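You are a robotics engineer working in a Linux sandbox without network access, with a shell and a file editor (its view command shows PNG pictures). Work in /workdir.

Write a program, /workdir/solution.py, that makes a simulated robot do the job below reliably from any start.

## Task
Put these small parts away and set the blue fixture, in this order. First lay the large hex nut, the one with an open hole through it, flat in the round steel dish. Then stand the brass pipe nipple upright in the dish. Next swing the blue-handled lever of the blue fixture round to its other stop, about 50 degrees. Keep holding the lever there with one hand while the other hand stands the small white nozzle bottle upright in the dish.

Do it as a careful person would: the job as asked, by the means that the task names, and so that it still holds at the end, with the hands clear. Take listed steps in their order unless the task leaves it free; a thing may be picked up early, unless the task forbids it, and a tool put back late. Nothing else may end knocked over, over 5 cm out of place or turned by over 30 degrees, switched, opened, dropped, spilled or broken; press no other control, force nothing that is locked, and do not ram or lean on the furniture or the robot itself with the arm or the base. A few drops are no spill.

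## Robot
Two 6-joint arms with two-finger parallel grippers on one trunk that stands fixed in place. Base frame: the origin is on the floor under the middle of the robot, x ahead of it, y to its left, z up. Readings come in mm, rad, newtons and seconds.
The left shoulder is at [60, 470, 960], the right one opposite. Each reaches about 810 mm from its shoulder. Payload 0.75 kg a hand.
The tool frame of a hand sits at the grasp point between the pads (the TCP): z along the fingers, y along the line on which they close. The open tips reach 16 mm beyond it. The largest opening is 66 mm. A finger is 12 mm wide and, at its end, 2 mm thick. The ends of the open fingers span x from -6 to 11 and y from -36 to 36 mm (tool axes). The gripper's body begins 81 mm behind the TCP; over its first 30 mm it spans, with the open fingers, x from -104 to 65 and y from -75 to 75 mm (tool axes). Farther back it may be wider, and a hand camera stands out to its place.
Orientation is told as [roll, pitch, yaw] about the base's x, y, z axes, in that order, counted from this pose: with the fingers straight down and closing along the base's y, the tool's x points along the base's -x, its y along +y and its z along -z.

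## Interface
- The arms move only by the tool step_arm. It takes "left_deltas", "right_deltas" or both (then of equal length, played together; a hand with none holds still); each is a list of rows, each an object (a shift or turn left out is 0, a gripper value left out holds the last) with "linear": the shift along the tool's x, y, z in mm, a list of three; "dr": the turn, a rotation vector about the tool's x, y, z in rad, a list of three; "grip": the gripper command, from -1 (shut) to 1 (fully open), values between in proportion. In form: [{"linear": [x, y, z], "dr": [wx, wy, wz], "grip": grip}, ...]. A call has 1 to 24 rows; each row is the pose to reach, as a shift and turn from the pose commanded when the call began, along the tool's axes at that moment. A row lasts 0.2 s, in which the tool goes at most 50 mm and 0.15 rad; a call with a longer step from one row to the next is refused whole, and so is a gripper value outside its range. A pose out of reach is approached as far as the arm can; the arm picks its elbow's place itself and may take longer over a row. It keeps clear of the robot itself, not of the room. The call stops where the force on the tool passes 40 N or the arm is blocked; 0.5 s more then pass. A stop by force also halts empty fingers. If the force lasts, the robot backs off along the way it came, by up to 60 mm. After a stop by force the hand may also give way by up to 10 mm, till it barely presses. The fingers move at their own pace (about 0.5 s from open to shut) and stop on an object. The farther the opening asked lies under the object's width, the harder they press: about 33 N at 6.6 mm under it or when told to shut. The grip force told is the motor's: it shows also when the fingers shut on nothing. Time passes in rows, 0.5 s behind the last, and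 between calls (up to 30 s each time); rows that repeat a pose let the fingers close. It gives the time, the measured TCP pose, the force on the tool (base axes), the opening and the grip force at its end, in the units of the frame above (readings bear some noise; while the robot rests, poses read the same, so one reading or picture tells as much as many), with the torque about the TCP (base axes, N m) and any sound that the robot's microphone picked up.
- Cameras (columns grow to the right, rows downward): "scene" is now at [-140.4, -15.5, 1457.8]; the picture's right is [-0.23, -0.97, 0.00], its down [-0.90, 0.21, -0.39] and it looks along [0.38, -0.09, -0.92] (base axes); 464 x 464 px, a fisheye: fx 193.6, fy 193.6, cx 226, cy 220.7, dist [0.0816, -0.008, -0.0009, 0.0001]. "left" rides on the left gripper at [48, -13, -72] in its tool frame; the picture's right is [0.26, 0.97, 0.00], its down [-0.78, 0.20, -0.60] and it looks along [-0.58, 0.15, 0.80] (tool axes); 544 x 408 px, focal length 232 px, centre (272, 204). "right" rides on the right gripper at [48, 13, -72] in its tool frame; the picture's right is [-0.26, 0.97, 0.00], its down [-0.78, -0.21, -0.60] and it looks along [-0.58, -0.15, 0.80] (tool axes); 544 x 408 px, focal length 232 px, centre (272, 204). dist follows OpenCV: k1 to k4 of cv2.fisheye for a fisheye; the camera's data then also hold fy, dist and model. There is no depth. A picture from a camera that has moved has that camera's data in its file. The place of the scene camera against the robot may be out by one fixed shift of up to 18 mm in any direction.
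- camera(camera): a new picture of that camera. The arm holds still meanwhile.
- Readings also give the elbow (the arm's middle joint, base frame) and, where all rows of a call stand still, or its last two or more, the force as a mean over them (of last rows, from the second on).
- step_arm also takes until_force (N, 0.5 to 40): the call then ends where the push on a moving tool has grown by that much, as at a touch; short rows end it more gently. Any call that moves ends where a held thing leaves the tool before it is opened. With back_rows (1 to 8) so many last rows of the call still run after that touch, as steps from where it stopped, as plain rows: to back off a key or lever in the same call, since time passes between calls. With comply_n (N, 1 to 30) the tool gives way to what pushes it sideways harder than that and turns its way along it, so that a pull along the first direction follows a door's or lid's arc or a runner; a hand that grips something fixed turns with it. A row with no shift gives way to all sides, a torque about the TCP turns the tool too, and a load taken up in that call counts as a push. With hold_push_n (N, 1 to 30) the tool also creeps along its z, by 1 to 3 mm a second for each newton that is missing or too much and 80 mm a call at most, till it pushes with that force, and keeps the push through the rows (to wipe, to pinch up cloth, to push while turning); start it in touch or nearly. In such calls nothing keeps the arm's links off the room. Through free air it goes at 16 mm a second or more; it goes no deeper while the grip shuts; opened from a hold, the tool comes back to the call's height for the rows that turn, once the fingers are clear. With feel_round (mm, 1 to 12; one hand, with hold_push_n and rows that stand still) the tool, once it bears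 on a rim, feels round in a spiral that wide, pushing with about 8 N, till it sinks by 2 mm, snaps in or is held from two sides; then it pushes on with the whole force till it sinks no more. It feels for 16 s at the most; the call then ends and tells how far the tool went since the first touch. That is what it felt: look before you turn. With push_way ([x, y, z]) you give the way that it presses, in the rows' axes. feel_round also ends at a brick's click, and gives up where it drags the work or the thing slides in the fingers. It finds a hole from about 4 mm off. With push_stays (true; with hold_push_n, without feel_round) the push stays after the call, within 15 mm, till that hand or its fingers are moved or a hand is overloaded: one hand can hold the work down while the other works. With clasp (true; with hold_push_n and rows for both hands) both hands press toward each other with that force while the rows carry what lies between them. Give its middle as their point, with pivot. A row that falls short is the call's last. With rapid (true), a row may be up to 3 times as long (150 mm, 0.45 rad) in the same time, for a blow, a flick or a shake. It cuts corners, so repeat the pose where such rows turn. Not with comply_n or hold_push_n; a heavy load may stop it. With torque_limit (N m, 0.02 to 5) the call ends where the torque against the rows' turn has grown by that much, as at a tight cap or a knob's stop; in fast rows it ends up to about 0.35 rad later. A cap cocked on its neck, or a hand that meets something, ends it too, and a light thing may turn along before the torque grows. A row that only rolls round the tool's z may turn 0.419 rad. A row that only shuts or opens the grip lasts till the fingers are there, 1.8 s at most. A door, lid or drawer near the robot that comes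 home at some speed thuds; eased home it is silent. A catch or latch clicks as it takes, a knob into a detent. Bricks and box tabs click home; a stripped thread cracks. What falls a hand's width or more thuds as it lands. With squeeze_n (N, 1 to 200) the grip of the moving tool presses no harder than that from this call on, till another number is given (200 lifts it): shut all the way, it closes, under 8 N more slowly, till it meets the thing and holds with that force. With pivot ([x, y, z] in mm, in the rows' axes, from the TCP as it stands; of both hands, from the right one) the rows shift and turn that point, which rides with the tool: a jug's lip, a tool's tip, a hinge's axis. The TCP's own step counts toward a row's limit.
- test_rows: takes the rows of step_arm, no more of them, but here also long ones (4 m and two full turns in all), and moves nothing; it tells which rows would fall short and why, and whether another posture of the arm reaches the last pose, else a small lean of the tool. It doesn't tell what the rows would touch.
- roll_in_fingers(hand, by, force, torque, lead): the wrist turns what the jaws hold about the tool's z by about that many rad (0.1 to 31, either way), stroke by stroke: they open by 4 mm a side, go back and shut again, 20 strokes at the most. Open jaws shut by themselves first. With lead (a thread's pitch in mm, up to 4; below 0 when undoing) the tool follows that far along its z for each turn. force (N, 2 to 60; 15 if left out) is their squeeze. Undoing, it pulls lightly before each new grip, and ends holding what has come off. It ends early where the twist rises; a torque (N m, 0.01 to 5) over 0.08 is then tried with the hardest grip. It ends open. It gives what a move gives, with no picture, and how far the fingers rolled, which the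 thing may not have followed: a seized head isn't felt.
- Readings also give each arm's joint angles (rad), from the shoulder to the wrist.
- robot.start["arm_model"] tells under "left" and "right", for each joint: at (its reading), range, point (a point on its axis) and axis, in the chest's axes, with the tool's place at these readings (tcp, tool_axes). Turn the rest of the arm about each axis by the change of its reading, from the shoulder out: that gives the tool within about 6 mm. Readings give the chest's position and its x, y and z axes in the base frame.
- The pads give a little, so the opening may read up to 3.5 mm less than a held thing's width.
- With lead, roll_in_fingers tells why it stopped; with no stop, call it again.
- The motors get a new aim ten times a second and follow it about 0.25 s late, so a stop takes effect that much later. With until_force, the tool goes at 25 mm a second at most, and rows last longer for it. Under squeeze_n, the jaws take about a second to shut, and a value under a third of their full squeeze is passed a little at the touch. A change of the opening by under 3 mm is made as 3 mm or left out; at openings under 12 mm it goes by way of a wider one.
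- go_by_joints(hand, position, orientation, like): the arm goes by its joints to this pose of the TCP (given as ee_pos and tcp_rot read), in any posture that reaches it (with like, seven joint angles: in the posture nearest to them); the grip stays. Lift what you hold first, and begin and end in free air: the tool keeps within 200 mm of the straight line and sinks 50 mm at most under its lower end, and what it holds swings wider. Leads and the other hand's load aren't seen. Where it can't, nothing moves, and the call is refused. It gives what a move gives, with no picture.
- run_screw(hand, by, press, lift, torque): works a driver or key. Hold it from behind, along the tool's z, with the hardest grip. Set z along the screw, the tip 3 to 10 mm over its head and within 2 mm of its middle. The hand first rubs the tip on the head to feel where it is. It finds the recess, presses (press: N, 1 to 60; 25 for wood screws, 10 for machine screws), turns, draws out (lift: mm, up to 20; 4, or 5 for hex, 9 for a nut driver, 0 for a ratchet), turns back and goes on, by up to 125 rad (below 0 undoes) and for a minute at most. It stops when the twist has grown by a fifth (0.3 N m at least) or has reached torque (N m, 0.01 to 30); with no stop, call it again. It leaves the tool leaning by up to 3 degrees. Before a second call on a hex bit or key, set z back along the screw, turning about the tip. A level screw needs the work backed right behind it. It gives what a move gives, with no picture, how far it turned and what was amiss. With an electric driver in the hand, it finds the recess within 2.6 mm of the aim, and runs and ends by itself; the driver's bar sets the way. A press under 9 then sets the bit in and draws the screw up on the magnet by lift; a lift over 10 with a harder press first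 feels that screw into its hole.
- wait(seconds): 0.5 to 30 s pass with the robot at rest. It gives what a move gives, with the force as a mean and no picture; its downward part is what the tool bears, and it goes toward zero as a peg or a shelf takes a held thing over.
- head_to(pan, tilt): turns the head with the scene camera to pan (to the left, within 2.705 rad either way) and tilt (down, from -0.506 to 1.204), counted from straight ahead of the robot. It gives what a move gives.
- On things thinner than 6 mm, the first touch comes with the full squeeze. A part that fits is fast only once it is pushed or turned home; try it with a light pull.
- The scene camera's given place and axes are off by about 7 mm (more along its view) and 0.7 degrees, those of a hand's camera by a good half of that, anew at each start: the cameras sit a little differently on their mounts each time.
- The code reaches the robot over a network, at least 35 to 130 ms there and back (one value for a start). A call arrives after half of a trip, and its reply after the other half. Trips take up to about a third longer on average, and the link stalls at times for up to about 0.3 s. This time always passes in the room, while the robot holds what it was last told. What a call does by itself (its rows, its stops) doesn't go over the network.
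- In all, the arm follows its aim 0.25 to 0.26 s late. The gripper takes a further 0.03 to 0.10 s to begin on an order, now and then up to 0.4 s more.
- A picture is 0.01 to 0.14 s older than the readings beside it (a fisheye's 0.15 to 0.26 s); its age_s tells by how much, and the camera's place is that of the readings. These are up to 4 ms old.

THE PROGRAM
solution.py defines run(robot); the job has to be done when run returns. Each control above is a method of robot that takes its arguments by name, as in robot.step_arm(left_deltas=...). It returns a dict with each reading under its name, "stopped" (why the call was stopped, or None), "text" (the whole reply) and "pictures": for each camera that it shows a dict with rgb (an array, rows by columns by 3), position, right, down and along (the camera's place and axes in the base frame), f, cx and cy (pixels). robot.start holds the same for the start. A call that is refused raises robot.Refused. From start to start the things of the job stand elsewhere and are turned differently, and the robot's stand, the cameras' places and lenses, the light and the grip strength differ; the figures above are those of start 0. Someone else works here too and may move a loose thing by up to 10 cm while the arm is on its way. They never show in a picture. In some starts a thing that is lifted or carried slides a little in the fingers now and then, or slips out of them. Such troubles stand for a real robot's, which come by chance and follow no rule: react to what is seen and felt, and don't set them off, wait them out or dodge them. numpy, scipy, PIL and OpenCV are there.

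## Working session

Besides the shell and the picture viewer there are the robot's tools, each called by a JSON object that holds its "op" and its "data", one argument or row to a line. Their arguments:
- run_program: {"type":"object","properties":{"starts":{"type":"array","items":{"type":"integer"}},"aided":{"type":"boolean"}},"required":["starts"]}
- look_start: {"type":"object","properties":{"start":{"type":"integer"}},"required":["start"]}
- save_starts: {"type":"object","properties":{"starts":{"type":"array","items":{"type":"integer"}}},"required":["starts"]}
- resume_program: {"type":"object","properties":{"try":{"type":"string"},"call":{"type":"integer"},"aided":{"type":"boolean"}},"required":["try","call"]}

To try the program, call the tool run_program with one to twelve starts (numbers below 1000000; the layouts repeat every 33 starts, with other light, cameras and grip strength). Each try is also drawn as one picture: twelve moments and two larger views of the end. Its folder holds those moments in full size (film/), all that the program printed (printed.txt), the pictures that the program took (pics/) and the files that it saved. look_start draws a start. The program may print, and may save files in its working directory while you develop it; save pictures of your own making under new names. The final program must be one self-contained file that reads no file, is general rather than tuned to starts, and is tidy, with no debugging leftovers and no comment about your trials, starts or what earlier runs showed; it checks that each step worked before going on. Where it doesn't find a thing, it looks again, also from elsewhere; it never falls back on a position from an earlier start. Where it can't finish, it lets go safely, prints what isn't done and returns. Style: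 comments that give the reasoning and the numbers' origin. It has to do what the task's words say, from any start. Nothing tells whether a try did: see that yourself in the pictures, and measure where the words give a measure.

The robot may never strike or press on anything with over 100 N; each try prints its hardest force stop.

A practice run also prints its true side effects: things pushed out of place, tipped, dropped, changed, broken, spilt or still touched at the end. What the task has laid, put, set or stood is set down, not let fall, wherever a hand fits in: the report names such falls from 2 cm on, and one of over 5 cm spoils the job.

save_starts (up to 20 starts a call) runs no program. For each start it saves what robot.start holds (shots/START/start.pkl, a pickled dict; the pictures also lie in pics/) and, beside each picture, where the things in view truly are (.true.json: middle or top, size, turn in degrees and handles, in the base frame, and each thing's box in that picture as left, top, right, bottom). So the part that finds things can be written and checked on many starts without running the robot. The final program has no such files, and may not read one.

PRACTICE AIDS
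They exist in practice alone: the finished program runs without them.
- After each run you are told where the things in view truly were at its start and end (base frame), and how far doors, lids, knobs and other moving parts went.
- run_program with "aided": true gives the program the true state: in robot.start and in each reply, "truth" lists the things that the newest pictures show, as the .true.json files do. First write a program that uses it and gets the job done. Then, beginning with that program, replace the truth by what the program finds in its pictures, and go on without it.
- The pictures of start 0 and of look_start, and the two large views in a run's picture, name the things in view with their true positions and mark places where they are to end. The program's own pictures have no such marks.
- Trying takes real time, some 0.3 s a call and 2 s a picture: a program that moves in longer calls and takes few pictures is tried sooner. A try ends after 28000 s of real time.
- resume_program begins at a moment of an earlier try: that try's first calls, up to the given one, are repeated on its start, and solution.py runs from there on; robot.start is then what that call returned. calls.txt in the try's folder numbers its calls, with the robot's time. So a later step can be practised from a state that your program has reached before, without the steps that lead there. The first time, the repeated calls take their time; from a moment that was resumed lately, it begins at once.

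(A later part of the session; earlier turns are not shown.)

```bash
cd /workdir; ls; wc -l src/*.py dev/rec.py; cat src/p1*.py src/p2*.py
```

```text
dev
mont.py
pics
runs
shots
solution.py
src
start0
summ.py
v
  101 src/p1_kin.py
  260 src/p2_cal.py
  245 src/p3_find.py
  314 src/p4_room.py
  128 src/p5_arm.py
  474 src/p6_job.py
   73 dev/rec.py
 1595 total
import itertools

import cv2
import numpy as np
from scipy.optimize import least_squares
from scipy.spatial.transform import Rotation

# --------------------------------------------------------------------------------------
# Kinematics. Lengths are in mm and angles in rad, in the base frame unless told otherwise.
# --------------------------------------------------------------------------------------

SHOULDER = {"left": np.array([60.0, 470.0, 960.0]), "right": np.array([60.0, -470.0, 960.0])}
# Link lengths as arm_model gives them; the upper arm is cranked against its joint's zero.
UPPER_ARM, CRANK, FOREARM, HAND_LENGTH = 305.85, 0.196, 300.0, 199.7
# Turns the readings (without the dummy third joint) into the angles that are used here.
JOINT_SIGN = {"left": np.array([-1, 1, 1, -1, 1, -1]), "right": np.ones(6)}
FINGERS_DOWN = np.diag([-1.0, 1.0, -1.0])
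UP = np.array([0.0, 0.0, 1.0])
FULL_OPENING = 66.0


def turn(axis, angle):
    """Rotation matrices about a coordinate axis (1 is y, 2 is z) for an array of angles."""
    angle = np.asarray(angle, float)
    i, j = (axis + 1) % 3, (axis + 2) % 3
    m = np.zeros(angle.shape + (3, 3))
    m[..., axis, axis] = 1
    m[..., i, i] = m[..., j, j] = np.cos(angle)
    m[..., j, i] = np.sin(angle)
    m[..., i, j] = -np.sin(angle)
    return m


def wrap(angle, period=2 * np.pi):
    return (angle + period / 2) % period - period / 2


def heading(angle):
    """The level unit vector at that angle from the base's x."""
    angle = np.asarray(angle, float)
    return np.stack([np.cos(angle), np.sin(angle), 0 * angle], -1)


def bearing(vector):
    return np.arctan2(vector[..., 1], vector[..., 0])


def length(vector):
    return np.linalg.norm(vector, axis=-1)


def tool_axes(pose):
    """A pose is (x, y, z, yaw, tilt): the fingers close along a level line and lean from
    straight down by tilt toward the heading yaw, with the camera on their underside."""
    return turn(2, pose[..., 3]) @ turn(1, -pose[..., 4]) @ FINGERS_DOWN


def as_pose(tcp, axes):
    yaw = np.arctan2(-axes[0, 1], axes[1, 1])
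    return np.r_[tcp, yaw, np.arctan2(axes[:, 2] @ heading(yaw), -axes[2, 2])]


def raised(pose, height):
    return pose + np.array([0, 0, height, 0, 0])


def backed_off(pose, distance):
    """The pose drawn back along its own fingers."""
    return np.concatenate([pose[..., :3] - distance * tool_axes(pose)[..., 2], pose[..., 3:]], -1)


def unwound(side, pose):
    """The pose with its yaw within half a turn of the arm's own heading, as the wrist can take it."""
    ahead = bearing(pose[..., :3] - SHOULDER[side])
    return np.concatenate([pose[..., :3], (ahead + wrap(pose[..., 3] - ahead))[..., None], pose[..., 4:]], -1)


def forward(side, q):
    """TCP, tool axes, elbow and wrist for joint angles q."""
    waist = turn(2, q[..., 0])
    elbow = SHOULDER[side] + UPPER_ARM * (waist @ turn(1, q[..., 1] + CRANK))[..., 2]
    forearm = waist @ turn(1, q[..., 1] + q[..., 2])
    wrist = elbow + FOREARM * forearm[..., 2]
    axes = forearm @ turn(2, q[..., 3]) @ turn(1, q[..., 4]) @ turn(2, q[..., 5])
    return wrist + HAND_LENGTH * axes[..., 2], axes, elbow, wrist


def inverse(side, tcp, axes):
    """Joint angles with the elbow up; a wrist out of reach gives a straight arm."""
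    w = tcp - HAND_LENGTH * axes[..., 2] - SHOULDER[side]
    waist = np.arctan2(w[..., 1], w[..., 0])
    bend = np.arccos(np.clip((length(w) ** 2 - UPPER_ARM ** 2 - FOREARM ** 2)
                             / (2 * UPPER_ARM * FOREARM), -1, 1))
    upper = (np.arctan2(length(w[..., :2]), w[..., 2])
             - np.arctan2(FOREARM * np.sin(bend), UPPER_ARM + FOREARM * np.cos(bend)))
    m = np.swapaxes(turn(2, waist) @ turn(1, upper + bend), -1, -2) @ axes
    return np.stack([waist, upper - CRANK, bend + CRANK, np.arctan2(m[..., 1, 2], m[..., 0, 2]),
                     np.arccos(np.clip(m[..., 2, 2], -1, 1)),
                     np.arctan2(m[..., 2, 1], -m[..., 2, 0])], -1)


# --------------------------------------------------------------------------------------
# Cameras and self-calibration. The joint readings are off by a few degrees, which turns
# the hand's camera too. These offsets are found from the bench's speckled top, which has
# to lie in one level plane in all pictures; the camera's seat is found from the fingertips.
# --------------------------------------------------------------------------------------

BENCH_GUESS = 880.0  # height of the workbench; only the first guess, it is then measured
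# The left camera's nominal place and axes (columns: right, down, along) in the tool frame.
CAMERA_PLACE = np.array([48.2, -12.8, -72.8])
CAMERA_AXES = Rotation.from_matrix([[0.2560, -0.7758, -0.5767], [0.9667, 0.2054, 0.1528],
                                    [0.0, -0.5966, 0.8025]]).as_matrix()
# The tip of the open +y finger as the camera sees it (tool frame): a point on its outer
# edge, the two corners of its end, and a point on its inner edge.
FINGERTIP = np.array([[13.8, 43.3, -6.6], [8.9, 33.2, 17.2], [-0.9, 32.7, 15.9], [-9.6, 35.0, -9.0]])
# Further corners of that finger; with the tip they enclose all that it hides.
FINGER_ROOT = np.array([[26, 54, -40], [-26, 36, -52], [-30, 60, -52], [26, 34, -40], [15, 56, -52.0]])
BLUE = (-1, 0, 1)  # weights of log red, green and blue: 0 on grey, about 1 on the fixture and its lever


def sample(image, uv):
    """An image's values at pixel positions (any array of column, row); outside, those of its border."""
    if np.iscomplexobj(image):
        return sample(image.view(np.float32).reshape(*image.shape, 2), uv).view(np.complex64)[..., 0]
    flat = np.clip(uv, -1, 2000).astype(np.float32).reshape(-1, 1, 2)
    # OpenCV's remap takes fewer than 2 ** 15 rows at a time.
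    values = [cv2.remap(image, flat[k:k + 30000], None, cv2.INTER_LINEAR, borderMode=cv2.BORDER_REPLICATE)
              for k in range(0, len(flat), 30000)]
    return np.concatenate(values).reshape(np.shape(uv)[:-1] + image.shape[2:])


def smooth(image, sigma):
    return cv2.GaussianBlur(image, (0, 0), sigma)


class View:
    """A picture of a hand's camera, with that camera's pose as the calibration gives it."""

    def __init__(self, picture, calibration, opening):
        self.rgb = np.asarray(picture["rgb"], np.float32)
        self.size = self.rgb.shape[1::-1]
        self.focal = float(picture["f"])
        self.centre = np.array([picture["cx"], picture["cy"]], float)
        # Edges are weighed on a log scale, which makes them independent of the exposure.
        self.log = np.log(self.rgb.mean(2) + 10)
        self.calibration, self.opening, self.fields = calibration, opening, {}
        self.clear = np.ones(self.log.shape, np.float32)
        told = Rotation.from_matrix(np.transpose([picture["right"], picture["down"], picture["along"]])).as_matrix()
        tool = told @ calibration.nominal_axes.T
        self.reading = inverse(calibration.side, picture["position"] - tool @ calibration.nominal_place, tool)
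        self.update()

    def update(self):
        """Takes over the newest calibration and masks what the fingers hide."""
        self.tcp, self.tool, self.place, self.axes = self.calibration.camera(self.reading)
        self.clear[:] = 1
        for sign in (1, -1):
            finger = (np.r_[FINGERTIP, FINGER_ROOT] - [0, (FULL_OPENING - self.opening) / 2, 0]) * [1, sign, 1]
            outline = self.project(self.tcp + finger @ self.tool.T)
            cv2.fillConvexPoly(self.clear, cv2.convexHull(np.round(outline).astype(np.int32)), 0)
        self.clear = cv2.erode(self.clear, np.ones((7, 7), np.uint8), borderValue=0)

    def project(self, points):
        c = (points - self.place) @ self.axes
        return self.centre + self.focal * c[..., :2] / np.maximum(c[..., 2:], 1e-3)

    def pixels_per_mm(self, points):
        return self.focal / length(points[..., :3] - self.place)

    def visible(self, uv):
        """1 where a pixel lies in the picture and beside the fingers, else 0."""
        return sample(self.clear, uv) > 0.5

    def tinted(self, weights):
        """A weighted sum of the logs of red, green and blue."""
        if weights not in self.fields:
            self.fields[weights] = smooth(np.log(self.rgb + 10) @ np.float32(weights), 0.8)
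        return self.fields[weights]

    def blue(self):
        """1 where the picture is as blue as the fixture; its own greyest quarter tells the colour cast."""
        if "blue" not in self.fields:
            self.fields["blue"] = np.float32(self.tinted(BLUE) > np.percentile(self.tinted(BLUE), 25) + 0.45)
        return self.fields["blue"]

    def ground(self, uv, z):
        """Where the pixels' rays meet the height z."""
        ray = np.concatenate([(uv - self.centre) / self.focal, np.ones(np.shape(uv)[:-1] + (1,))], -1) @ self.axes.T
        return self.place + ray * ((z - self.place[2]) / np.minimum(ray[..., 2:], -1e-3))

    def from_above(self, image, grid, z):
        """The image redrawn as a map of the plane at height z, and where that map is valid."""
        uv = self.project(grid.points(z))
        return sample(image, uv), self.visible(uv)


class Grid:
    """A level raster; its columns run along x and its rows along y."""

    def __init__(self, low, high, step):
        self.low, self.step = np.array(low[:2], float), step
        self.shape = tuple(((np.array(high[:2]) - self.low) / step + 1).astype(int)[::-1])

    def points(self, z):
        rows, columns = np.indices(self.shape)
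        return np.dstack([self.low[0] + columns * self.step, self.low[1] + rows * self.step,
                          np.full(self.shape, z)])

    def point(self, cell, z):
        xy = self.low + np.asarray(cell) * self.step
        return np.concatenate([xy, np.full(xy.shape[:-1] + (1,), z)], -1)

    def cell(self, point):
        return (point[..., :2] - self.low) / self.step


BENCH_GRID = Grid((180, -300), (980, 760), 1.0)  # all of the bench that the hands can reach


def bench_texture(view, bench):
    """The bench's speckles (1 to 6 mm in size) from above, and where they can be seen."""
    image, valid = view.from_above(smooth(view.log, 0.6), BENCH_GRID, bench)
    # Beyond about 60 degrees from the vertical the speckles smear out.
    valid &= length(BENCH_GRID.points(0)[..., :2] - view.place[:2]) < 1.9 * (view.place[2] - bench)
    # The fixture's mottled blue plates and printed white paper are level too, but lie higher.
    white = cv2.morphologyEx((view.rgb.min(2) > 225).astype(np.uint8), cv2.MORPH_OPEN, np.ones((3, 3), np.uint8))
    valid &= view.from_above(view.blue() + cv2.dilate(white, np.ones((11, 11), np.uint8)), BENCH_GRID, bench)[0] < 0.5
    weight = valid.astype(np.float32)
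    fine, coarse = (smooth(image * weight, s) / (smooth(weight, s) + 1e-4) for s in (1.0, 5.0))
    # Clipping keeps the strong edges of things on the bench from outweighing the speckles.
    return np.clip(fine - coarse, -0.06, 0.06) * weight, valid


class Calibration:
    """What the readings of one arm have to be corrected by."""

    def __init__(self, side):
        self.side = side
        # Unknowns and their expected spread: six joint offsets (mostly in the wrist), the elbow's
        # sag at a level forearm, the camera's turn on its mount, and the level's height.
        self.spread = np.array([0.012, 0.012, 0.015, 0.07, 0.04, 0.03, 0.015, 0.005, 0.005, 0.005, 12.0])
        self.level_guess = BENCH_GUESS
        mirror = np.diag([1, 1 if side == "left" else -1, 1])
        self.nominal_place = mirror @ CAMERA_PLACE
        self.nominal_axes = mirror @ CAMERA_AXES * [mirror[1, 1], 1, 1]
        self.mount = self.nominal_place.copy()
        self.unknowns = np.zeros(len(self.spread))
        self.views, self.matches = [], []

    @property
    def level(self):
        """The height of the level on which the matched points lie."""
        return self.level_guess + self.unknowns[10]

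    def offsets(self, q, unknowns=None):
        """True minus read joint angles."""
        unknowns = self.unknowns if unknowns is None else unknowns
        sag = unknowns[6] * (np.sin(q[..., 1] + q[..., 2]) - 0.95)
        return unknowns[:6] + sag[..., None] * np.eye(6)[2]

    def camera(self, reading, unknowns=None):
        """True TCP, tool axes, camera place and camera axes at a joint reading."""
        unknowns = self.unknowns if unknowns is None else unknowns
        tcp, tool, _, _ = forward(self.side, reading + self.offsets(reading, unknowns))
        askew = Rotation.from_rotvec(unknowns[7:10]).as_matrix()
        return tcp, tool, tcp + tool @ self.mount, tool @ askew @ self.nominal_axes

    def find_mount(self, views):
        """Shifts the camera on the hand till the fingertips' outline lies on dark-to-light edges."""
        points, inward = [], []
        for sign in (1, -1):
            tip = FINGERTIP * [1, sign, 1]
            for a, b, count in zip(tip, tip[1:], (10, 5, 10)):
                points.append(a + (b - a) * np.linspace(0.1, 0.9, count)[:, None])
                inward += [sign] * count
        along = np.concatenate([np.gradient(p, axis=0) for p in points])
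        points, inward = np.concatenate(points), np.array(inward)

        def pixels(p, mounts):
            c = (p - mounts[..., None, :]) @ self.nominal_axes
            return views[0].centre + views[0].focal * c[..., :2] / c[..., 2:]

        tangent = pixels(points + 0.1 * along, self.mount) - pixels(points, self.mount)
        outward = tangent[:, ::-1] * [-1, 1] * (inward / length(tangent))[:, None]
        # The fingers stand still in the picture while the background changes, so the mean shows them best.
        image = smooth(np.mean([v.rgb.max(2) for v in views], 0), 0.7)
        mount = self.nominal_place
        for reach, step, gap in ((12, 1.0, 2.0), (1.5, 0.25, 1.0)):
            span = np.arange(-reach, reach + 0.01, step)
            mounts = mount + np.array(list(itertools.product(span, repeat=3)))
            uv = pixels(points, mounts)
            outside, inside = sample(image, uv + gap * outward), sample(image, uv - gap * outward)
            contrast = (outside - inside) / (sample(image, uv + 5 * outward) + 10)
            mount = mounts[np.argmax(np.minimum(contrast, 0.6).mean(1))]
        self.mount = mount

    def add(self, view):
        """Matches a picture's bench with the two most alike earlier ones, and solves anew."""
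        view.update()
        texture, valid = bench_texture(view, self.level)
        alike = sorted(self.views, key=lambda v: length(v.place - view.place) + 150 * length(v.axes[:, 2] - view.axes[:, 2]))
        self.views.append(view)
        for other in alike[:2]:
            here, there = self.match(texture, valid, *bench_texture(other, self.level))
            if len(here):
                self.matches.append((len(self.views) - 1, view.project(BENCH_GRID.point(here, self.level)),
                                     self.views.index(other), other.project(BENCH_GRID.point(there, self.level))))
        if self.matches:
            self.solve()

    @staticmethod
    def match(texture, valid, other, other_valid, half=14, search=20):
        """Cells of two bench maps that show the same speckles."""
        both = cv2.erode((valid & other_valid).astype(np.uint8), np.ones((2 * half + 1,) * 2, np.uint8))
        edge = half + search
        stride = max(8, int(np.sqrt(both.sum() / 250)))  # about 250 patches are plenty
        here, there = [], []
        for row, column in edge + stride * np.argwhere(both[edge:-edge:stride, edge:-edge:stride]):
            fit = cv2.matchTemplate(other[row - edge:row + edge + 1, column - edge:column + edge + 1],
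                                    texture[row - half:row + half + 1, column - half:column + half + 1],
                                    cv2.TM_CCOEFF_NORMED)
            _, best, _, (x, y) = cv2.minMaxLoc(fit)
            if best > 0.45 and 0 < x < 2 * search and 0 < y < 2 * search:
                # A parabola through the peak gives the fraction of a cell.
                peak = [(a - c) / (2 * (a + c - 2 * best) - 1e-9)
                        for a, c in ((fit[y, x - 1], fit[y, x + 1]), (fit[y - 1, x], fit[y + 1, x]))]
                here.append((column, row))
                there.append((column + x - search + peak[0], row + y - search + peak[1]))
        here, there = np.array(here, float), np.array(there, float)
        if len(here) >= 12:
            # Only points of one plane agree on a homography; that drops the things on the bench.
            _, agree = cv2.findHomography(here, there, cv2.RANSAC, 0.7)
            if agree is not None and agree.sum() >= 12:
                return here[agree.ravel() > 0], there[agree.ravel() > 0]
        return [], []

    def solve(self):
        readings = np.array([v.reading for v in self.views])
        first = np.concatenate([np.full(len(m[1]), m[0]) for m in self.matches])
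        second = np.concatenate([np.full(len(m[3]), m[2]) for m in self.matches])
        focal, centre = self.views[0].focal, self.views[0].centre
        rays = (np.concatenate([m[1] for m in self.matches]) - centre) / focal
        rays = np.c_[rays, np.ones(len(rays))]
        seen = np.concatenate([m[3] for m in self.matches])
        # The points of one pair share the pose's own noise, so a pair counts as ten points at the most.
        weight = np.concatenate([np.full(len(m[1]), np.sqrt(10 / (len(m[1]) + 30))) for m in self.matches])[:, None]

        def misfit(scaled):
            unknowns = scaled * self.spread
            _, _, place, axes = self.camera(readings, unknowns)
            ray = np.einsum("nij,nj->ni", axes[first], rays)
            point = place[first] + ray * ((self.level_guess + unknowns[10] - place[first, 2]) / ray[:, 2])[:, None]
            c = np.einsum("ni,nij->nj", point - place[second], axes[second])
            error = (centre + focal * c[:, :2] / c[:, 2:] - seen) / 0.5  # good to half a pixel
            return np.r_[(weight * error / (1 + (error / 2) ** 2) ** 0.25).ravel(), scaled]

        self.unknowns = least_squares(misfit, self.unknowns / self.spread, max_nfev=30).x * self.spread
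        for view in self.views:
            view.update()
```

```bash
cd /workdir; cat src/p6*.py
```

```text
# --------------------------------------------------------------------------------------
# The job. The left hand moves the parts and the right hand works the lever.
# --------------------------------------------------------------------------------------

# A sweep of the left camera over the bench, with the hand 160 mm or more above it. The first
# poses keep near the robot; the others are taken only as far as the room then allows.
NEAR_SWEEP = np.array([[270, 390, 1100, -0.5, 0.1], [300, 280, 1090, -0.5, 0.25], [390, 270, 1060, -0.2, 0.55],
                       [400, 370, 1040, 0.1, 0.8], [400, 420, 1050, 0.55, 1.1]])
FAR_SWEEP = np.array([[480, 290, 1060, 0.9, 1.1], [520, 290, 1040, 0.3, 0.7]])
# The same for the right camera, over the end of the bench on that side.
LEVER_SWEEP = np.array([[480, -300, 1120, -0.6, 0], [480, -420, 1120, -0.6, 0], [540, -200, 1120, -0.6, 0.0]])
# Looks at the lever from differing sides: the aim along and across it, the hand's yaw against it, tilt and distance.
LEVER_LOOKS = [(70, 60, 0.5, 0.35, 190), (70, -60, 0.3, 0.2, 200), (90, 0, 0.8, 0.35, 120), (110, 0, 0, 0.15, 120)]
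LEVER_GRIP, LEVER_WIDTH = 120.0, 28.0  # where the blue grip's middle is from the pivot, and its thickness
SWING = np.radians(50)
# Ratings. From near by, a thing mostly rates over SURE, a look-alike never; but in a blurred picture both
# lie about 0.4. A look-alike then rates under CONFIRMED when the same place is seen from another side.
SURE, LIKELY, CONFIRMED = 0.55, 0.3, 0.35
STILL_THERE = 0.24  # half hidden by the fingers a thing still rates 0.3, and the place that it has left under 0.1
LEVER_SURE = 0.6  # the lever rates over 0.8, and the fixture's blue edges under 0.5
ATTEMPTS = 7


class Setback(Exception):
    """Something did not go as planned."""


def leeway(shape, place, shift):
    """How far each number of a place may be off, if its position is off by about that much."""
    if is_upright(place):
        return [shift, shift, shift / 2, 0, 0, 0.12 * (len(shape.spins) > 1)]
    return [shift, shift, shift / 2, 0.1, 0.08, 0]


class Job:
    def __init__(self, robot):
        self.left, self.right = Arm(robot, "left"), Arm(robot, "right")
        self.room = Room(self.left.calibration)
        self.overview = []  # the pictures of the first sweep
        self.hold = None  # what the left hand carries
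        self.lost = {}  # where a thing was last known to be, while it is missing
        self.set_down = []  # the parts that the hand has put in the dish
        self.lever = None  # its place as last seen by the right camera
        self.lever_rest = None

    # ---- Looking round

    def survey(self):
        """Calibrates both arms and finds the dish and what stands in the way."""
        arm, calibration = self.left, self.left.calibration
        # Drawing back first keeps the hand away from the tall things on the bench's left.
        way = [np.r_[min(arm.pose[0], 300), arm.pose[1:3], 0, 0]]
        for pose in NEAR_SWEEP:
            if not arm.follow(way + [pose], FAST, FULL_OPENING):
                raise Setback("the left arm is blocked")
            way = []
            self.overview.append(arm.look())
        calibration.find_mount(self.overview)
        for view in self.overview:
            calibration.add(view)
        if not calibration.matches:
            raise Setback("the bench can't be made out")
        self.note_driver(self.overview[2:])
        for pose in FAR_SWEEP:
            if self.room.route(arm.pose, pose, arm.opening):
                self.travel(pose)
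                self.overview.append(arm.look())
                calibration.add(self.overview[-1])
        self.room.blocks = []
        self.note_driver(self.overview[2:])
        for view in self.overview:
            self.room.map_clutter(view)
        self.find_fixture()
        self.find(DISH)

    def note_driver(self, views):
        rating, place = max((find_driver(view, self.room.bench) for view in views), key=lambda match: match[0])
        if rating > LIKELY:
            self.room.add_driver(place)

    def find_fixture(self):
        """Finds the lever, and with it the fixture. The right camera sees little bare bench, so that
        arm is calibrated on the lever, whose ends have to lie at the same level spots in all pictures."""
        arm, calibration = self.right, self.right.calibration
        calibration.level_guess, calibration.spread[-1] = self.room.bench + LEVER_HEIGHT, 2.0
        for pose in LEVER_SWEEP:
            arm.follow([pose], FAST, FULL_OPENING)
            views = [arm.look()]
            rating, self.lever = find_lever(views[0], calibration.level)
            if rating > LEVER_SURE:
                break
        else:
            raise Setback("the lever can't be found")
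        for along, across, yaw, tilt, distance in LEVER_LOOKS:
            aim = np.r_[self.pivot[:2], calibration.level] + turn(2, self.lever[3]) @ [along, across, 0]
            arm.follow([backed_off(np.r_[aim, self.lever[3] + yaw, tilt], distance)], FAST)
            views.append(arm.look())
        calibration.find_mount(views)
        for _ in range(2):
            calibration.views, ends = [], []
            for view in views:
                view.update()
                rating, place = find_lever(view, calibration.level)
                if rating > LEVER_SURE and length((place - self.lever)[:2]) < 60 and abs(wrap(place[3] - self.lever[3])) < 0.3:
                    calibration.views.append(view)
                    ends.append(view.project(place[:3] + np.outer([-0.5, 0.5], LEVER.height * body_axes(place)[:, 2])))
            calibration.matches = [(i, ends[i], j, ends[j]) for i, j in itertools.combinations(range(len(ends)), 2)]
            if calibration.matches:
                calibration.solve()
        self.sight_lever(120)
        self.lever_rest = self.lever[3]
        self.room.add_fixture(self.pivot, self.lever_rest)

    def look_at(self, point, distance, unlike=None):
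        """A picture of a place from about that distance, or None if the hand can't get near."""
        pose = self.room.vantage(point, distance, self.left.opening, self.hold, unlike)
        if pose is None or self.room.route(self.left.pose, pose, self.left.opening, self.hold) is None:
            return None
        self.travel(pose)
        view = self.left.look()
        if not self.hold:
            self.room.map_clutter(view)
        return view

    def best_match(self, shape, view, rests, within):
        """(rating, place) of the best match that lies within some distance of the camera."""
        found = [match for height, on_floor in self.room.floors()[:1 if shape is DISH else None]
                 for match in search(shape, view, rests(height), lambda p: on_floor(p) & (length(p - view.place) < within))]
        return max(found, key=lambda match: match[0], default=(0, None))

    def haunts(self, shape):
        """Places to look for a thing: where it was, where the first sweep hints at it, then everywhere."""
        last = self.room.things.pop(shape, self.lost.get(shape))
        if last is not None:
            self.lost[shape] = last
            yield last[:3]
            # It may have been moved by up to 100 mm, or have rolled as far.
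            yield from last[:3] + 90 * heading(bearing(SHOULDER["left"] - last[:3]) + np.array([0, 2, -2]) * SIXTH)
        if shape is BOTTLE:  # it belongs on the fixture
            yield from (middle + (half[2] + 30) * UP for middle, _, half in self.room.ledges[:1])
        hints = sorted((self.best_match(shape, view, shape.upright, 800) for view in self.overview), key=lambda match: -match[0])
        yield from (place[:3] for rating, place in hints if rating > LIKELY - 0.05)
        yield from (middle + half[2] * UP for middle, _, half in self.room.ledges)
        for k, x in enumerate((330, 480, 630, 760)):
            yield from (np.array([x, y, self.room.bench]) for y in range(-50, 560, 150)[::(-1) ** k])

    def find(self, shape):
        """Looks about until the thing shows plainly from near by, or fairly well from two sides, and notes its place."""
        distance = 170 if shape is DISH else 125
        seen, doubted = [], []
        for aim in self.haunts(shape):
            if any(length((aim - other)[:2]) < 35 for other in seen):
                continue
            seen.append(aim)
            view = self.look_at(aim, distance)
            while view is not None:
                rating, place = self.best_match(shape, view, shape.upright, 420)
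                if rating < SURE and shape is not DISH:
                    rating, place = max((rating, place), self.best_match(shape, view, shape.lying, 330), key=lambda match: match[0])
                if rating > SURE and length((place[:3] - aim)[:2]) < 70:
                    return self.note(shape, place)
                if rating < LIKELY or sum(length((place - other)[:2]) < 35 for other in doubted) > 1:
                    break
                doubted.append(place)
                aim, view = place[:3], self.look_at(place, distance, view)
                if view is not None:
                    place = refine(shape, [view], place, leeway(shape, place, 4))
                    if rating_at(shape, view, place) > CONFIRMED:
                        return self.note(shape, place)
        raise Setback(f"the {shape.name} can't be found")

    def note(self, shape, place):
        """Takes over a thing's new place; what stands in the dish goes along with it."""
        old = self.room.things.get(shape, self.lost.get(shape))
        if shape is DISH and old is not None:
            for part in self.set_down:
                if part in self.room.things:
                    self.room.things[part][:3] += (place - old)[:3]
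        self.room.things[shape] = place

    def track(self, shape, views, shift, needed=CONFIRMED):
        """Measures a thing again near its known place. False if it is not to be seen there."""
        place = self.room.things[shape]
        place = refine(shape, views, place, leeway(shape, place, shift))
        # Against a bright or coloured background its own colour may not show; the outline will do then.
        seen = max(fit_at(shape, views[-1], place), rating_at(shape, views[-1], place)) > needed
        if seen:
            self.note(shape, place)
        return seen

    # ---- Moving the parts

    def move(self, way, step):
        """Moves the left hand, and makes sure that it got there and still has what it carried."""
        arrived = self.left.follow(way, step)
        if self.hold and self.left.opening < self.hold.width - 7:
            part, self.lost[self.hold.part], self.hold = self.hold.part, self.hold.place(self.left.pose), None
            self.lost[part][2] = self.room.bench + part.radius
            raise Setback(f"the {part.name} slipped out of the fingers")
        if not arrived:
            raise Setback("the left arm was stopped")

    def travel(self, goal):
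        way = self.room.route(self.left.pose, goal, self.left.opening, self.hold)
        if way is None:
            raise Setback("there is no free way for the left hand")
        self.move(way, CARRY if self.hold else FAST)

    def pick_up(self, part):
        arm, opening = self.left, 2 * part.reach + 20
        planned = self.room.things[part]
        grasp = self.room.grasp(part, planned, opening)
        if grasp is None:
            raise Setback(f"the hand can't get at the {part.name}")
        first, hold = grasp
        self.travel(backed_off(first, 110))
        arm.grip(opening)
        # The part is measured anew from ever nearer, so that the arm's errors drop out.
        views = []
        for distance, step, shift in ((45, CARRY, 6), (0, SLOW, 3), (0, SLOW, 2)):
            views.append(arm.look())
            if not self.track(part, views[-2:], shift, STILL_THERE):
                raise Setback(f"the {part.name} is not where it was")
            place = self.room.things[part]
            pose = first + np.r_[0, 0, 0, (place - planned)[3] + hold.by_flats * (place - planned)[5], 0]
            pose[:3] = place[:3] - tool_axes(pose) @ hold.offset
            if length((arm.pose - pose)[:3]) > 8:
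                self.move([backed_off(pose, distance + 25), backed_off(pose, distance)], step)
        if not arm.settle(pose):
            raise Setback(f"the hand did not get to the {part.name}")
        arm.grip(0, part.squeeze)
        if not hold.width - 5 < arm.opening < 2 * part.reach + 3:
            raise Setback(f"the fingers missed the {part.name}")
        self.hold = Hold(part, arm.opening, arm.pose, self.room.things.pop(part))
        if part in self.set_down:
            self.set_down.remove(part)
        self.move([lifted(pose)], SLOW)
        self.measure_hold(arm.look())

    def measure_hold(self, view):
        """Sees how the part sits in the fingers now, for it may have slid or turned."""
        hold, pose = self.hold, as_pose(view.tcp, view.tool)
        before = hold.place(pose)
        # It slides downward, and by less than a pad's length if it is still held.
        slid = before - np.arange(25)[:, None] * np.r_[UP, 0, 0, 0]
        place = slid[Template(hold.part, view, before, 100).fit(slid, 4).argmax()]
        place = refine(hold.part, [view], place, [2, 2, 2, 0, 0.08, 0.12 * (len(hold.part.spins) > 1)])
        # Much of the part is hidden, so only a clearly better fit counts as a change.
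        if fit_at(hold.part, view, place) > max(fit_at(hold.part, view, before) + 0.08, LIKELY):
            self.hold = Hold(hold.part, hold.width, pose, place)

    def hover(self, spot, yaw, lean):
        """Brings the part 14 mm above a spot, measuring the dish and the hold on the way down.
        Returns the pose that sets it down, or None if the plan no longer holds."""
        in_dish = self.room.in_dish(spot)
        for height, shift in ((55, 8), (14, 3)):
            goal = raised(self.hold.poses(spot, yaw, lean), height)
            if height > DISH.height:
                self.travel(goal)
            else:
                self.move([goal], SLOW)
            view = self.left.look()
            self.measure_hold(view)
            if in_dish:
                before = self.room.things[DISH]
                if self.track(DISH, [view], shift, STILL_THERE):
                    spot = spot + (self.room.things[DISH] - before)[:3]
                elif height > DISH.height:
                    self.find(DISH)
                    return None
            pose = self.hold.poses(spot, yaw, lean)
            if self.room.cost(pose[None], self.hold.release_opening)[0] > BLOCKED:
                return None
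        return pose

    def put_down(self):
        """Sets the held part down, in the dish if the grip allows, and draws back."""
        arm, part = self.left, self.hold.part
        for _ in range(4):
            disposal = self.room.disposal(self.hold)
            if disposal is None:
                raise Setback(f"there is no room to put the {part.name} down")
            pose = self.hover(*disposal[1:])
            if pose is not None:
                break
        else:
            raise Setback(f"the {part.name} can't be brought to its place")
        self.lower(pose)
        self.let_go()
        if self.room.in_dish(disposal[1]):
            self.set_down.append(part)

    def lower(self, pose):
        """Goes down till the part rests. The force reading is mostly friction, but the arm is soft
        (about 1 N a mm), so a touch shows as the hand staying behind its command."""
        arm = self.left
        self.move([raised(pose, -1)], SLOW)
        for _ in range(5):
            before = arm.pose
            if not arm.push([before, raised(before, -3)]) or before[2] - arm.pose[2] < 1.2:
                break
        arm.relax()

    def let_go(self):
        arm, hold, self.hold = self.left, self.hold, None
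        pose = arm.pose
        self.room.things[hold.part] = hold.place(pose)
        arm.grip(hold.release_opening)
        self.move([backed_off(pose, 36)], SLOW)
        self.move([backed_off(pose, 100)], CARRY)

    def is_put_away(self, part):
        place = self.room.things.get(part)
        return part in self.set_down and place is not None and is_upright(place) and self.room.in_dish(place, 2 - part.radius)

    def check_dish(self):
        """Looks whether all that was put in the dish rests there as it should."""
        self.left.grip(FULL_OPENING)
        view = self.look_at(self.room.things[DISH], 120) or self.left.look()
        if not self.track(DISH, [view], 6):
            self.find(DISH)
        for part in self.set_down:
            if part in self.room.things:
                self.room.things[part][4] = 0  # the question is whether it is upright
            if part not in self.room.things or not self.track(part, [view], 4):
                self.find(part)

    def back_out(self):
        """After a setback: frees the hand and lifts it, without letting anything fall."""
        arm = self.left
        arm.relax()
        if not self.hold:
            arm.grip(max(arm.opening, 50))
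        low = over(self.room.bench + 90, arm.pose[2]) > 0 or self.room.cost(arm.pose[None], arm.opening)[0] > BLOCKED / 4
        if low:
            arm.follow([backed_off(arm.pose, 50)], SLOW)

    def put_away(self, *parts):
        """Sees to it that these parts rest upright in the dish, in this order."""
        trouble = None
        for _ in range(ATTEMPTS):
            try:
                if not self.hold:
                    part = next(part for part in parts if not self.is_put_away(part))
                    self.find(part)
                    self.pick_up(part)
                self.put_down()
                self.check_dish()
                if all(map(self.is_put_away, parts)):
                    return
            except Setback as setback:
                trouble = setback
                self.back_out()
        raise Setback(trouble or "it would not stay upright in the dish")

    # ---- The lever

    @property
    def pivot(self):
        """Taken at the height of the grip, which is what the hand has to meet."""
        grip = self.lever[:3] + (LEVER_GRIP - HUB_TO_LEVER) * body_axes(self.lever)[:, 2]
        return grip - LEVER_GRIP * heading(self.lever[3])

    def lever_pose(self, azimuth):
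        """The right hand's pose across the blue grip when the lever points that way."""
        pose = np.r_[self.pivot + LEVER_GRIP * heading(azimuth), azimuth, 0.35]  # the tilt shortens the arm's reach
        pose[:3] -= tool_axes(pose)[:, 2] * 6  # the pads still span the grip's thickest line, and the tips clear the bench
        return pose

    def sight_lever(self, distance):
        """Measures the lever from straight behind its grasp, or failing that from farther back."""
        for back in (distance, 160, 220):
            self.right.follow([backed_off(self.lever_pose(self.lever[3]), back)], CARRY)
            view = self.right.look()
            place = refine(LEVER, [view], self.lever, [4, 4, 3, 0.03, 0.02, 0])
            rating, place = max((rating_at(LEVER, view, place), place), find_lever(view, self.right.calibration.level),
                                key=lambda match: match[0])
            if rating > LEVER_SURE:
                self.lever = place
                return
        raise Setback("the lever can't be seen")

    def holds_lever(self):
        return LEVER_WIDTH - 7 < self.right.opening < LEVER_WIDTH + 5  # the pads give; its bare rod is 17 mm thick

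    def take_lever(self):
        arm = self.right
        for _ in range(3):
            arm.grip(LEVER_WIDTH + 24)
            self.sight_lever(120)
            self.sight_lever(50)
            pose = self.lever_pose(self.lever[3])
            if arm.follow([pose], SLOW) and arm.settle(pose):
                arm.grip(0, 16)  # light, so that the pads can creep along it as it turns
                if self.holds_lever():
                    return
        raise Setback("the lever can't be gripped")

    def swing_lever(self):
        """Turns the lever to its other stop and leaves the hand holding it there."""
        arm = self.right
        self.take_lever()
        start = self.lever[3]
        gripped_at = bearing(arm.pose[:3] - self.pivot)

        def azimuth():
            return start + wrap(bearing(arm.pose[:3] - self.pivot) - gripped_at)

        def arc(a, b):
            return [self.lever_pose(angle) for angle in np.linspace(a, b, 2 + int(abs(b - a) / 0.08))]

        # Seen from above it turns counter-clockwise, toward the bench. The last part goes in steps
        # of 3 degrees (6 mm), until the hand falls behind: that presses on the stop with under 10 N.
        for _ in range(3):
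            if arm.follow(arc(azimuth(), self.lever_rest + SWING - 0.14)[1:], SLOW):
                break
        for _ in range(9):
            before = azimuth()
            if not arm.push(arc(before, before + 0.05)):
                arm.follow(arc(azimuth(), azimuth() + 0.04)[1:], SLOW)
            if azimuth() - before < 0.015 and azimuth() - self.lever_rest > SWING - 0.1:
                break
        else:
            raise Setback("the lever did not come to its stop")
        if not self.holds_lever():
            raise Setback("the lever slipped out of the fingers")
        # A light push of 3 mm stays, to hold it against the stop.
        self.lever = np.r_[self.pivot + HUB_TO_LEVER * heading(azimuth()), azimuth(), np.pi / 2, 0]
        arm.relax()
        arm.push(arc(self.lever[3], self.lever[3] + 0.025))

    def leave_lever(self):
        """Lets the lever go and looks whether it has stayed at its stop."""
        self.right.relax()
        self.right.grip(LEVER_WIDTH + 24)
        self.right.follow([backed_off(self.right.pose, 36)], SLOW)
        self.sight_lever(120)
        if self.lever[3] - self.lever_rest < SWING - 0.1:
            raise Setback("the lever has not stayed at its stop")

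    # ---- The end

    def stand_clear(self):
        """Leaves both hands empty and above the bench; a part still held is first set down."""
        if self.hold:
            _, spot, yaw = self.room.release(self.hold, False, np.pi / 2 * np.round(self.hold.slant / 2))
            pose = self.hold.poses(spot, yaw, np.pi / 2 * np.round(self.hold.slant / 2))
            self.travel(raised(pose, 14))
            self.lower(pose)
            self.let_go()
        if self.right.opening < LEVER_WIDTH + 5:
            self.leave_lever()


def run(robot):
    job = Job(robot)
    steps = [("finding the things", job.survey),
             ("laying the nut in the dish", lambda: job.put_away(NUT)),
             ("standing the nipple in the dish", lambda: job.put_away(NUT, NIPPLE)),
             ("swinging the lever", job.swing_lever),
             ("standing the bottle in the dish", lambda: job.put_away(NUT, NIPPLE, BOTTLE)),
             ("letting go of the lever", job.leave_lever)]
    for number, (_, step) in enumerate(steps):
        try:
            step()
        except (Setback, robot.Refused) as trouble:
            print(f"Stopped because {trouble}. Not done: {', '.join(name for name, _ in steps[number:])}.")
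            break
    else:
        print("The nut, the nipple and the bottle are in the dish, and the lever is at its other stop.")
    try:
        job.stand_clear()
    except (Setback, robot.Refused) as trouble:
        print(f"The hands could not be cleared because {trouble}.")
```

```bash
cd /workdir; cat src/p5*.py; cat dev/rec.py
```

```text
# --------------------------------------------------------------------------------------
# Moving an arm. Poses are true ones; the calibration and the joints' friction are allowed for.
# --------------------------------------------------------------------------------------

FAST, CARRY, SLOW = 32.0, 20.0, 6.0  # mm a row of 0.2 s


class Arm:
    def __init__(self, robot, side):
        self.robot, self.side = robot, side
        self.calibration = Calibration(side)
        self.take(robot.start)
        self.command = self.reading.copy()
        self.lead = np.zeros(6)  # command minus reading, midway between a joint's two ways of moving
        self.stopped = None  # why the last call was stopped

    def take(self, reply):
        self.reading = np.array(reply[self.side + "_joint angles"])[[0, 1, 3, 4, 5, 6]] * JOINT_SIGN[self.side]
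        self.opening = reply[self.side + "_width"]

    @property
    def pose(self):
        joints = self.reading + self.calibration.offsets(self.reading)
        return unwound(self.side, as_pose(*forward(self.side, joints)[:2]))

    def look(self):
        return View(self.robot.camera(camera=self.side)["pictures"][self.side], self.calibration, self.opening)

    def readings_at(self, poses):
        q = inverse(self.side, poses[:, :3], tool_axes(poses))
        return q - self.calibration.offsets(q)

    def friction(self, q):
        """How far each joint trails its command while it moves; the shoulder's grows with its load."""
        band = np.tile([0.003, 0.0, 0.008, 0.006, 0.005, 0.006], (len(q), 1))
        band[:, 1] = 0.010 + 0.011 * length((forward(self.side, q)[3] - SHOULDER[self.side])[:, :2]) / 550
        return band

    def follow(self, poses, step, opening=None):
        """Goes through the poses in straight legs. False if the robot stopped the move."""
        for _ in range(5):
            path = spread_out([self.pose, *poses], step)
            if self.play(path, step, opening):
                return True
            # With the arm nearly straight, friction alone reads as 35 to 40 N, so such a stop means no touch.
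            if "force" not in self.stopped or length(forward(self.side, self.reading)[3] - SHOULDER[self.side]) < 578:
                break
            distances = length((path - self.pose)[:, :3])
            poses = path[min(np.argmax(distances < distances.min() + 3) + 1, len(path) - 1):]
        return False

    def play(self, path, step, opening):
        if step > SLOW:  # the last row is split, so that the arm does not swing past its aim
            path = np.r_[path[:-1], path[-2] + (path[-1] - path[-2]) * np.array([[0.55], [0.85], [1.0]])]
        q = self.readings_at(path)
        q += (self.reading - q[0]) * np.linspace(1, 0, len(q))[:, None]
        band = self.friction(q)
        # Each joint is commanded ahead by its friction, in the way in which it is to move.
        way = np.clip((self.command - self.reading - self.lead) / band[0], -1, 1)
        turned_at, commands = q[0], []
        for target, width in zip(q[1:], band[1:]):
            moves = np.abs(target - turned_at) > 0.0015
            way = np.where(moves, np.sign(target - turned_at), way)
            turned_at = np.where(moves, target, turned_at)
            commands.append(target + self.lead + way * width)
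        before = self.reading
        if not self.send(commands, opening):
            return False
        # What is left over is the arm's sag. It changes slowly; a sudden change is more likely a touch.
        trail = self.command - self.reading
        moved = (np.abs(way) == 1) & (np.abs(self.reading - before) > 0.003)
        lead = np.where(moved, trail - way * band[-1], np.clip(self.lead, trail - band[-1], trail + band[-1]))
        self.lead += np.clip(lead - self.lead, -0.012, 0.012)
        return True

    def push(self, poses):
        """Adds the way from the first pose through the others to the command, wherever the arm
        has got to. That keeps the joints' friction as it is, and is meant for moves in touch."""
        q = self.readings_at(spread_out(poses, SLOW))
        return self.send(self.command + q[1:] - q[0])

    def relax(self):
        """Takes all strain out of the joints."""
        return self.send([self.reading + self.lead])

    def send(self, commands, opening=None, **options):
        """Plays joint commands as step_arm rows."""
        queue = []
        for a, b in zip([self.command, *commands], commands):
            (p, axes, _, _), (p_next, axes_next, _, _) = forward(self.side, a), forward(self.side, b)
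            angle = Rotation.from_matrix(axes.T @ axes_next).magnitude()
            count = int(max(length(p_next - p) / 44, angle / 0.11)) + 1  # within a row's 50 mm and 0.15 rad
            queue += [a + (b - a) * (k + 1) / count for k in range(count)]
        for start in range(0, len(queue), 24):
            chunk = np.array(queue[start:start + 24])
            origin, axes, _, _ = forward(self.side, self.command)
            tcps, aims, _, _ = forward(self.side, chunk)
            turns = Rotation.from_matrix(axes.T @ aims).as_rotvec()
            rows = [{"linear": shift.tolist(), "dr": dr.tolist()} for shift, dr in zip((tcps - origin) @ axes, turns)]
            if opening is not None:
                rows[0]["grip"] = float(np.clip(2 * opening / FULL_OPENING - 1, -1, 1))
            reply = self.robot.step_arm(**{self.side + "_deltas": rows}, **options)
            self.take(reply)
            self.command = chunk[-1]
            self.stopped = reply["stopped"]
            if self.stopped:  # the robot has dropped the old command
                self.command = self.reading.copy()
                return False
        return True

    def miss(self, pose):
        """How far the hand is from a grasp. Sideways counts half, as the fingers centre the thing."""
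        return length((self.pose - pose)[:3] @ tool_axes(pose) * [1, 0.5, 1])

    def settle(self, pose):
        """Corrects what friction has left of the way to a grasp; True if the pads (12 mm wide) will meet the thing.
        The hand comes anew along its fingers, because the arm errs the same way on the same path."""
        for tolerance in (3.0, 3.5, 4.0):
            if not tolerance < self.miss(pose) < 15:  # farther off, something is in the way
                break
            self.follow([backed_off(pose, 22), pose], SLOW)
        return self.miss(pose) < 5

    def grip(self, opening, squeeze=200):
        """Opens or shuts to a width, and waits till the fingers are there."""
        return self.send([self.command] * 4, opening, squeeze_n=squeeze)




# ---- development only: records every call
import pickle as _pickle, time as _time, traceback as _tb
np.set_printoptions(precision=1, suppress=True, linewidth=200)
class _Rec:
    def __init__(s,robot):
        s._r=robot; s.start=robot.start; s.Refused=robot.Refused; s.log=[('start',None,s._cl(robot.start))]; s.truth={}; s.t=0; s.txt=open('trace.txt','w')
        s._t(robot.start)
    def _t(s,r):
        for t in r.get('truth') or []: s.truth[t['name'].split()[-1]]=t
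        s.t=r.get('t',s.t)
    def _cl(s,r):
        o={k:v for k,v in dict(r).items() if k!='pictures'}
        o['pictures']={c:dict(p) for c,p in (r.get('pictures') or {}).items()}
        return o
    def say(s,*a): print('%d t%.0f'%(len(s.log)-1,s.t),*a,file=s.txt,flush=True)
    def __getattr__(s,n):
        f=getattr(s._r,n)
        def g(**k):
            r=f(**k); s.log.append((n,k,s._cl(r))); s._t(r)
            if r.get('stopped'): s.say('STOP',r['stopped'][:150]); print('STOP',len(s.log)-1,r['stopped'][:70])
            if r.get('sound'): s.say('SOUND',r['sound'])
            return r
        return g
def _pl(p): return '-' if p is None else '[%.1f %.1f %.1f | '%tuple(p[:3])+' '.join('%.0f'%np.degrees(a) for a in p[3:])+']'
def _tr(shape):
    t=REC.truth.get(shape.name if shape.name!='lever' else 'arm')
    return 'true %s y%s t%s %s'%(t['centre'],t.get('yaw',''),t.get('tilt',''),t.get('now','')) if t else ''
def _wrap(owner,name,after):
    f=owner[name] if isinstance(owner,dict) else getattr(owner,name)
    def g(*a,**k):
        r=f(*a,**k); after(r,*a,**k); return r
    if isinstance(owner,dict): owner[name]=g
    else: setattr(owner,name,g)
import sys as _sys
_refine=refine
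def refine(shape,views,place,spread):
    r=_refine(shape,views,place,spread); who=_sys._getframe(1).f_code.co_name
    if who not in('search','find_lever'):
        a,b=fit_at(shape,views[-1],r),rating_at(shape,views[-1],r)
        REC.say(' ',who,shape.name,'%.2f/%.2f'%(a,b),_pl(r),'d',(r-place)[:3],_tr(shape)); REC.fits.append((len(REC.log)-1,shape.name,r,max(a,b),views[-1].place,views[-1].axes))
    return r
def _bm(r,job,shape,view,rests,within):
    if within<800:
        REC.say('  match',shape.name,rests.__name__,'%.2f'%r[0],_pl(r[1]),_tr(shape))
        if r[1] is not None: REC.fits.append((len(REC.log)-1,shape.name,r[1],r[0],view.place,view.axes))
_wrap(Job,'best_match',_bm)
_wrap(Job,'look_at',lambda r,j,p,*d:REC.say('look_at',p[:3],_pl(j.left.pose) if r else None))
_wrap(Job,'survey',lambda r,j:REC.say('SURVEY',*[(a.side,a.calibration.unknowns[:6]*57.3,round(a.calibration.level,1),a.calibration.mount-a.calibration.nominal_place,[len(m[1]) for m in a.calibration.matches]) for a in(j.left,j.right)]))
_wrap(globals(),'find_driver',lambda r,*a:r[0]>.3 and REC.say('  driver','%.2f'%r[0],_pl(r[1])))
_wrap(Room,'grasp',lambda r,room,part,place,o:REC.say('GRASP',part.name,r and(_pl(r[0]),r[1].width,'cost %.1f'%room.cost(r[0][None],o,ignore=part)[0],'disp %.1f'%room.disposal(r[1])[0])))
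_wrap(Arm,'settle',lambda r,a,p,*k:REC.say('  settle',a.side,r,(a.pose-p)[:3]@tool_axes(p),'lead',a.lead*1000))
_wrap(Arm,'grip',lambda r,a,o,*k:REC.say('  grip',a.side,'%.0f'%o,'->',a.opening,REC.log[-1][2][a.side+'_gripper_force']))
_wrap(Arm,'push',lambda r,a,p:REC.say('  push',(a.pose-p[0])[:3],_pl(a.pose),REC.log[-1][2][a.side+'_force']))
_wrap(Job,'move',lambda r,j,way,step:REC.say('  move',_pl(way[-1]),'err',(j.left.pose-way[-1])[:3],'w',j.left.opening))
_wrap(Job,'measure_hold',lambda r,j,v:REC.say('  hold',j.hold.offset,'slant %.1f'%np.degrees(j.hold.slant),'tilt %.1f'%np.degrees(j.left.pose[4])))
_wrap(Job,'hover',lambda r,j,*a:REC.say('HOVER',_pl(r),r is not None and 'cost %.1f'%j.room.cost(r[None],j.hold.release_opening)[0]))
_wrap(Job,'swing_lever',lambda r,j:REC.say('SWUNG %.1f'%np.degrees(j.lever[3]-j.lever_rest)))
_wrap(globals(),'find_lever',lambda r,*a:REC.say('  lever %.2f'%r[0],_pl(r[1])))
_wrap(Job,'sight_lever',lambda r,j,d:REC.say('PIVOT',j.pivot,'%.1f'%np.degrees(j.lever[3]),_tr(LEVER)))
_si=Setback.__init__
def _sb(s,*a): _si(s,*a); REC.say('SETBACK',*a); print('SETBACK',len(REC.log)-1,*a)
Setback.__init__=_sb
_run=run
def run(robot):
    global REC
    REC=_Rec(robot); REC.fits=[]; t0=_time.process_time()
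    try: _run(REC)
    except Exception: print(_tb.format_exc()[-1200:])
    finally:
        print('cpu %.0f'%(_time.process_time()-t0),'calls',len(REC.log),'t',REC.t)
        _pickle.dump(REC.log,open('log.pkl','wb')); _pickle.dump(REC.fits,open('fits.pkl','wb')); REC.txt.close()
```

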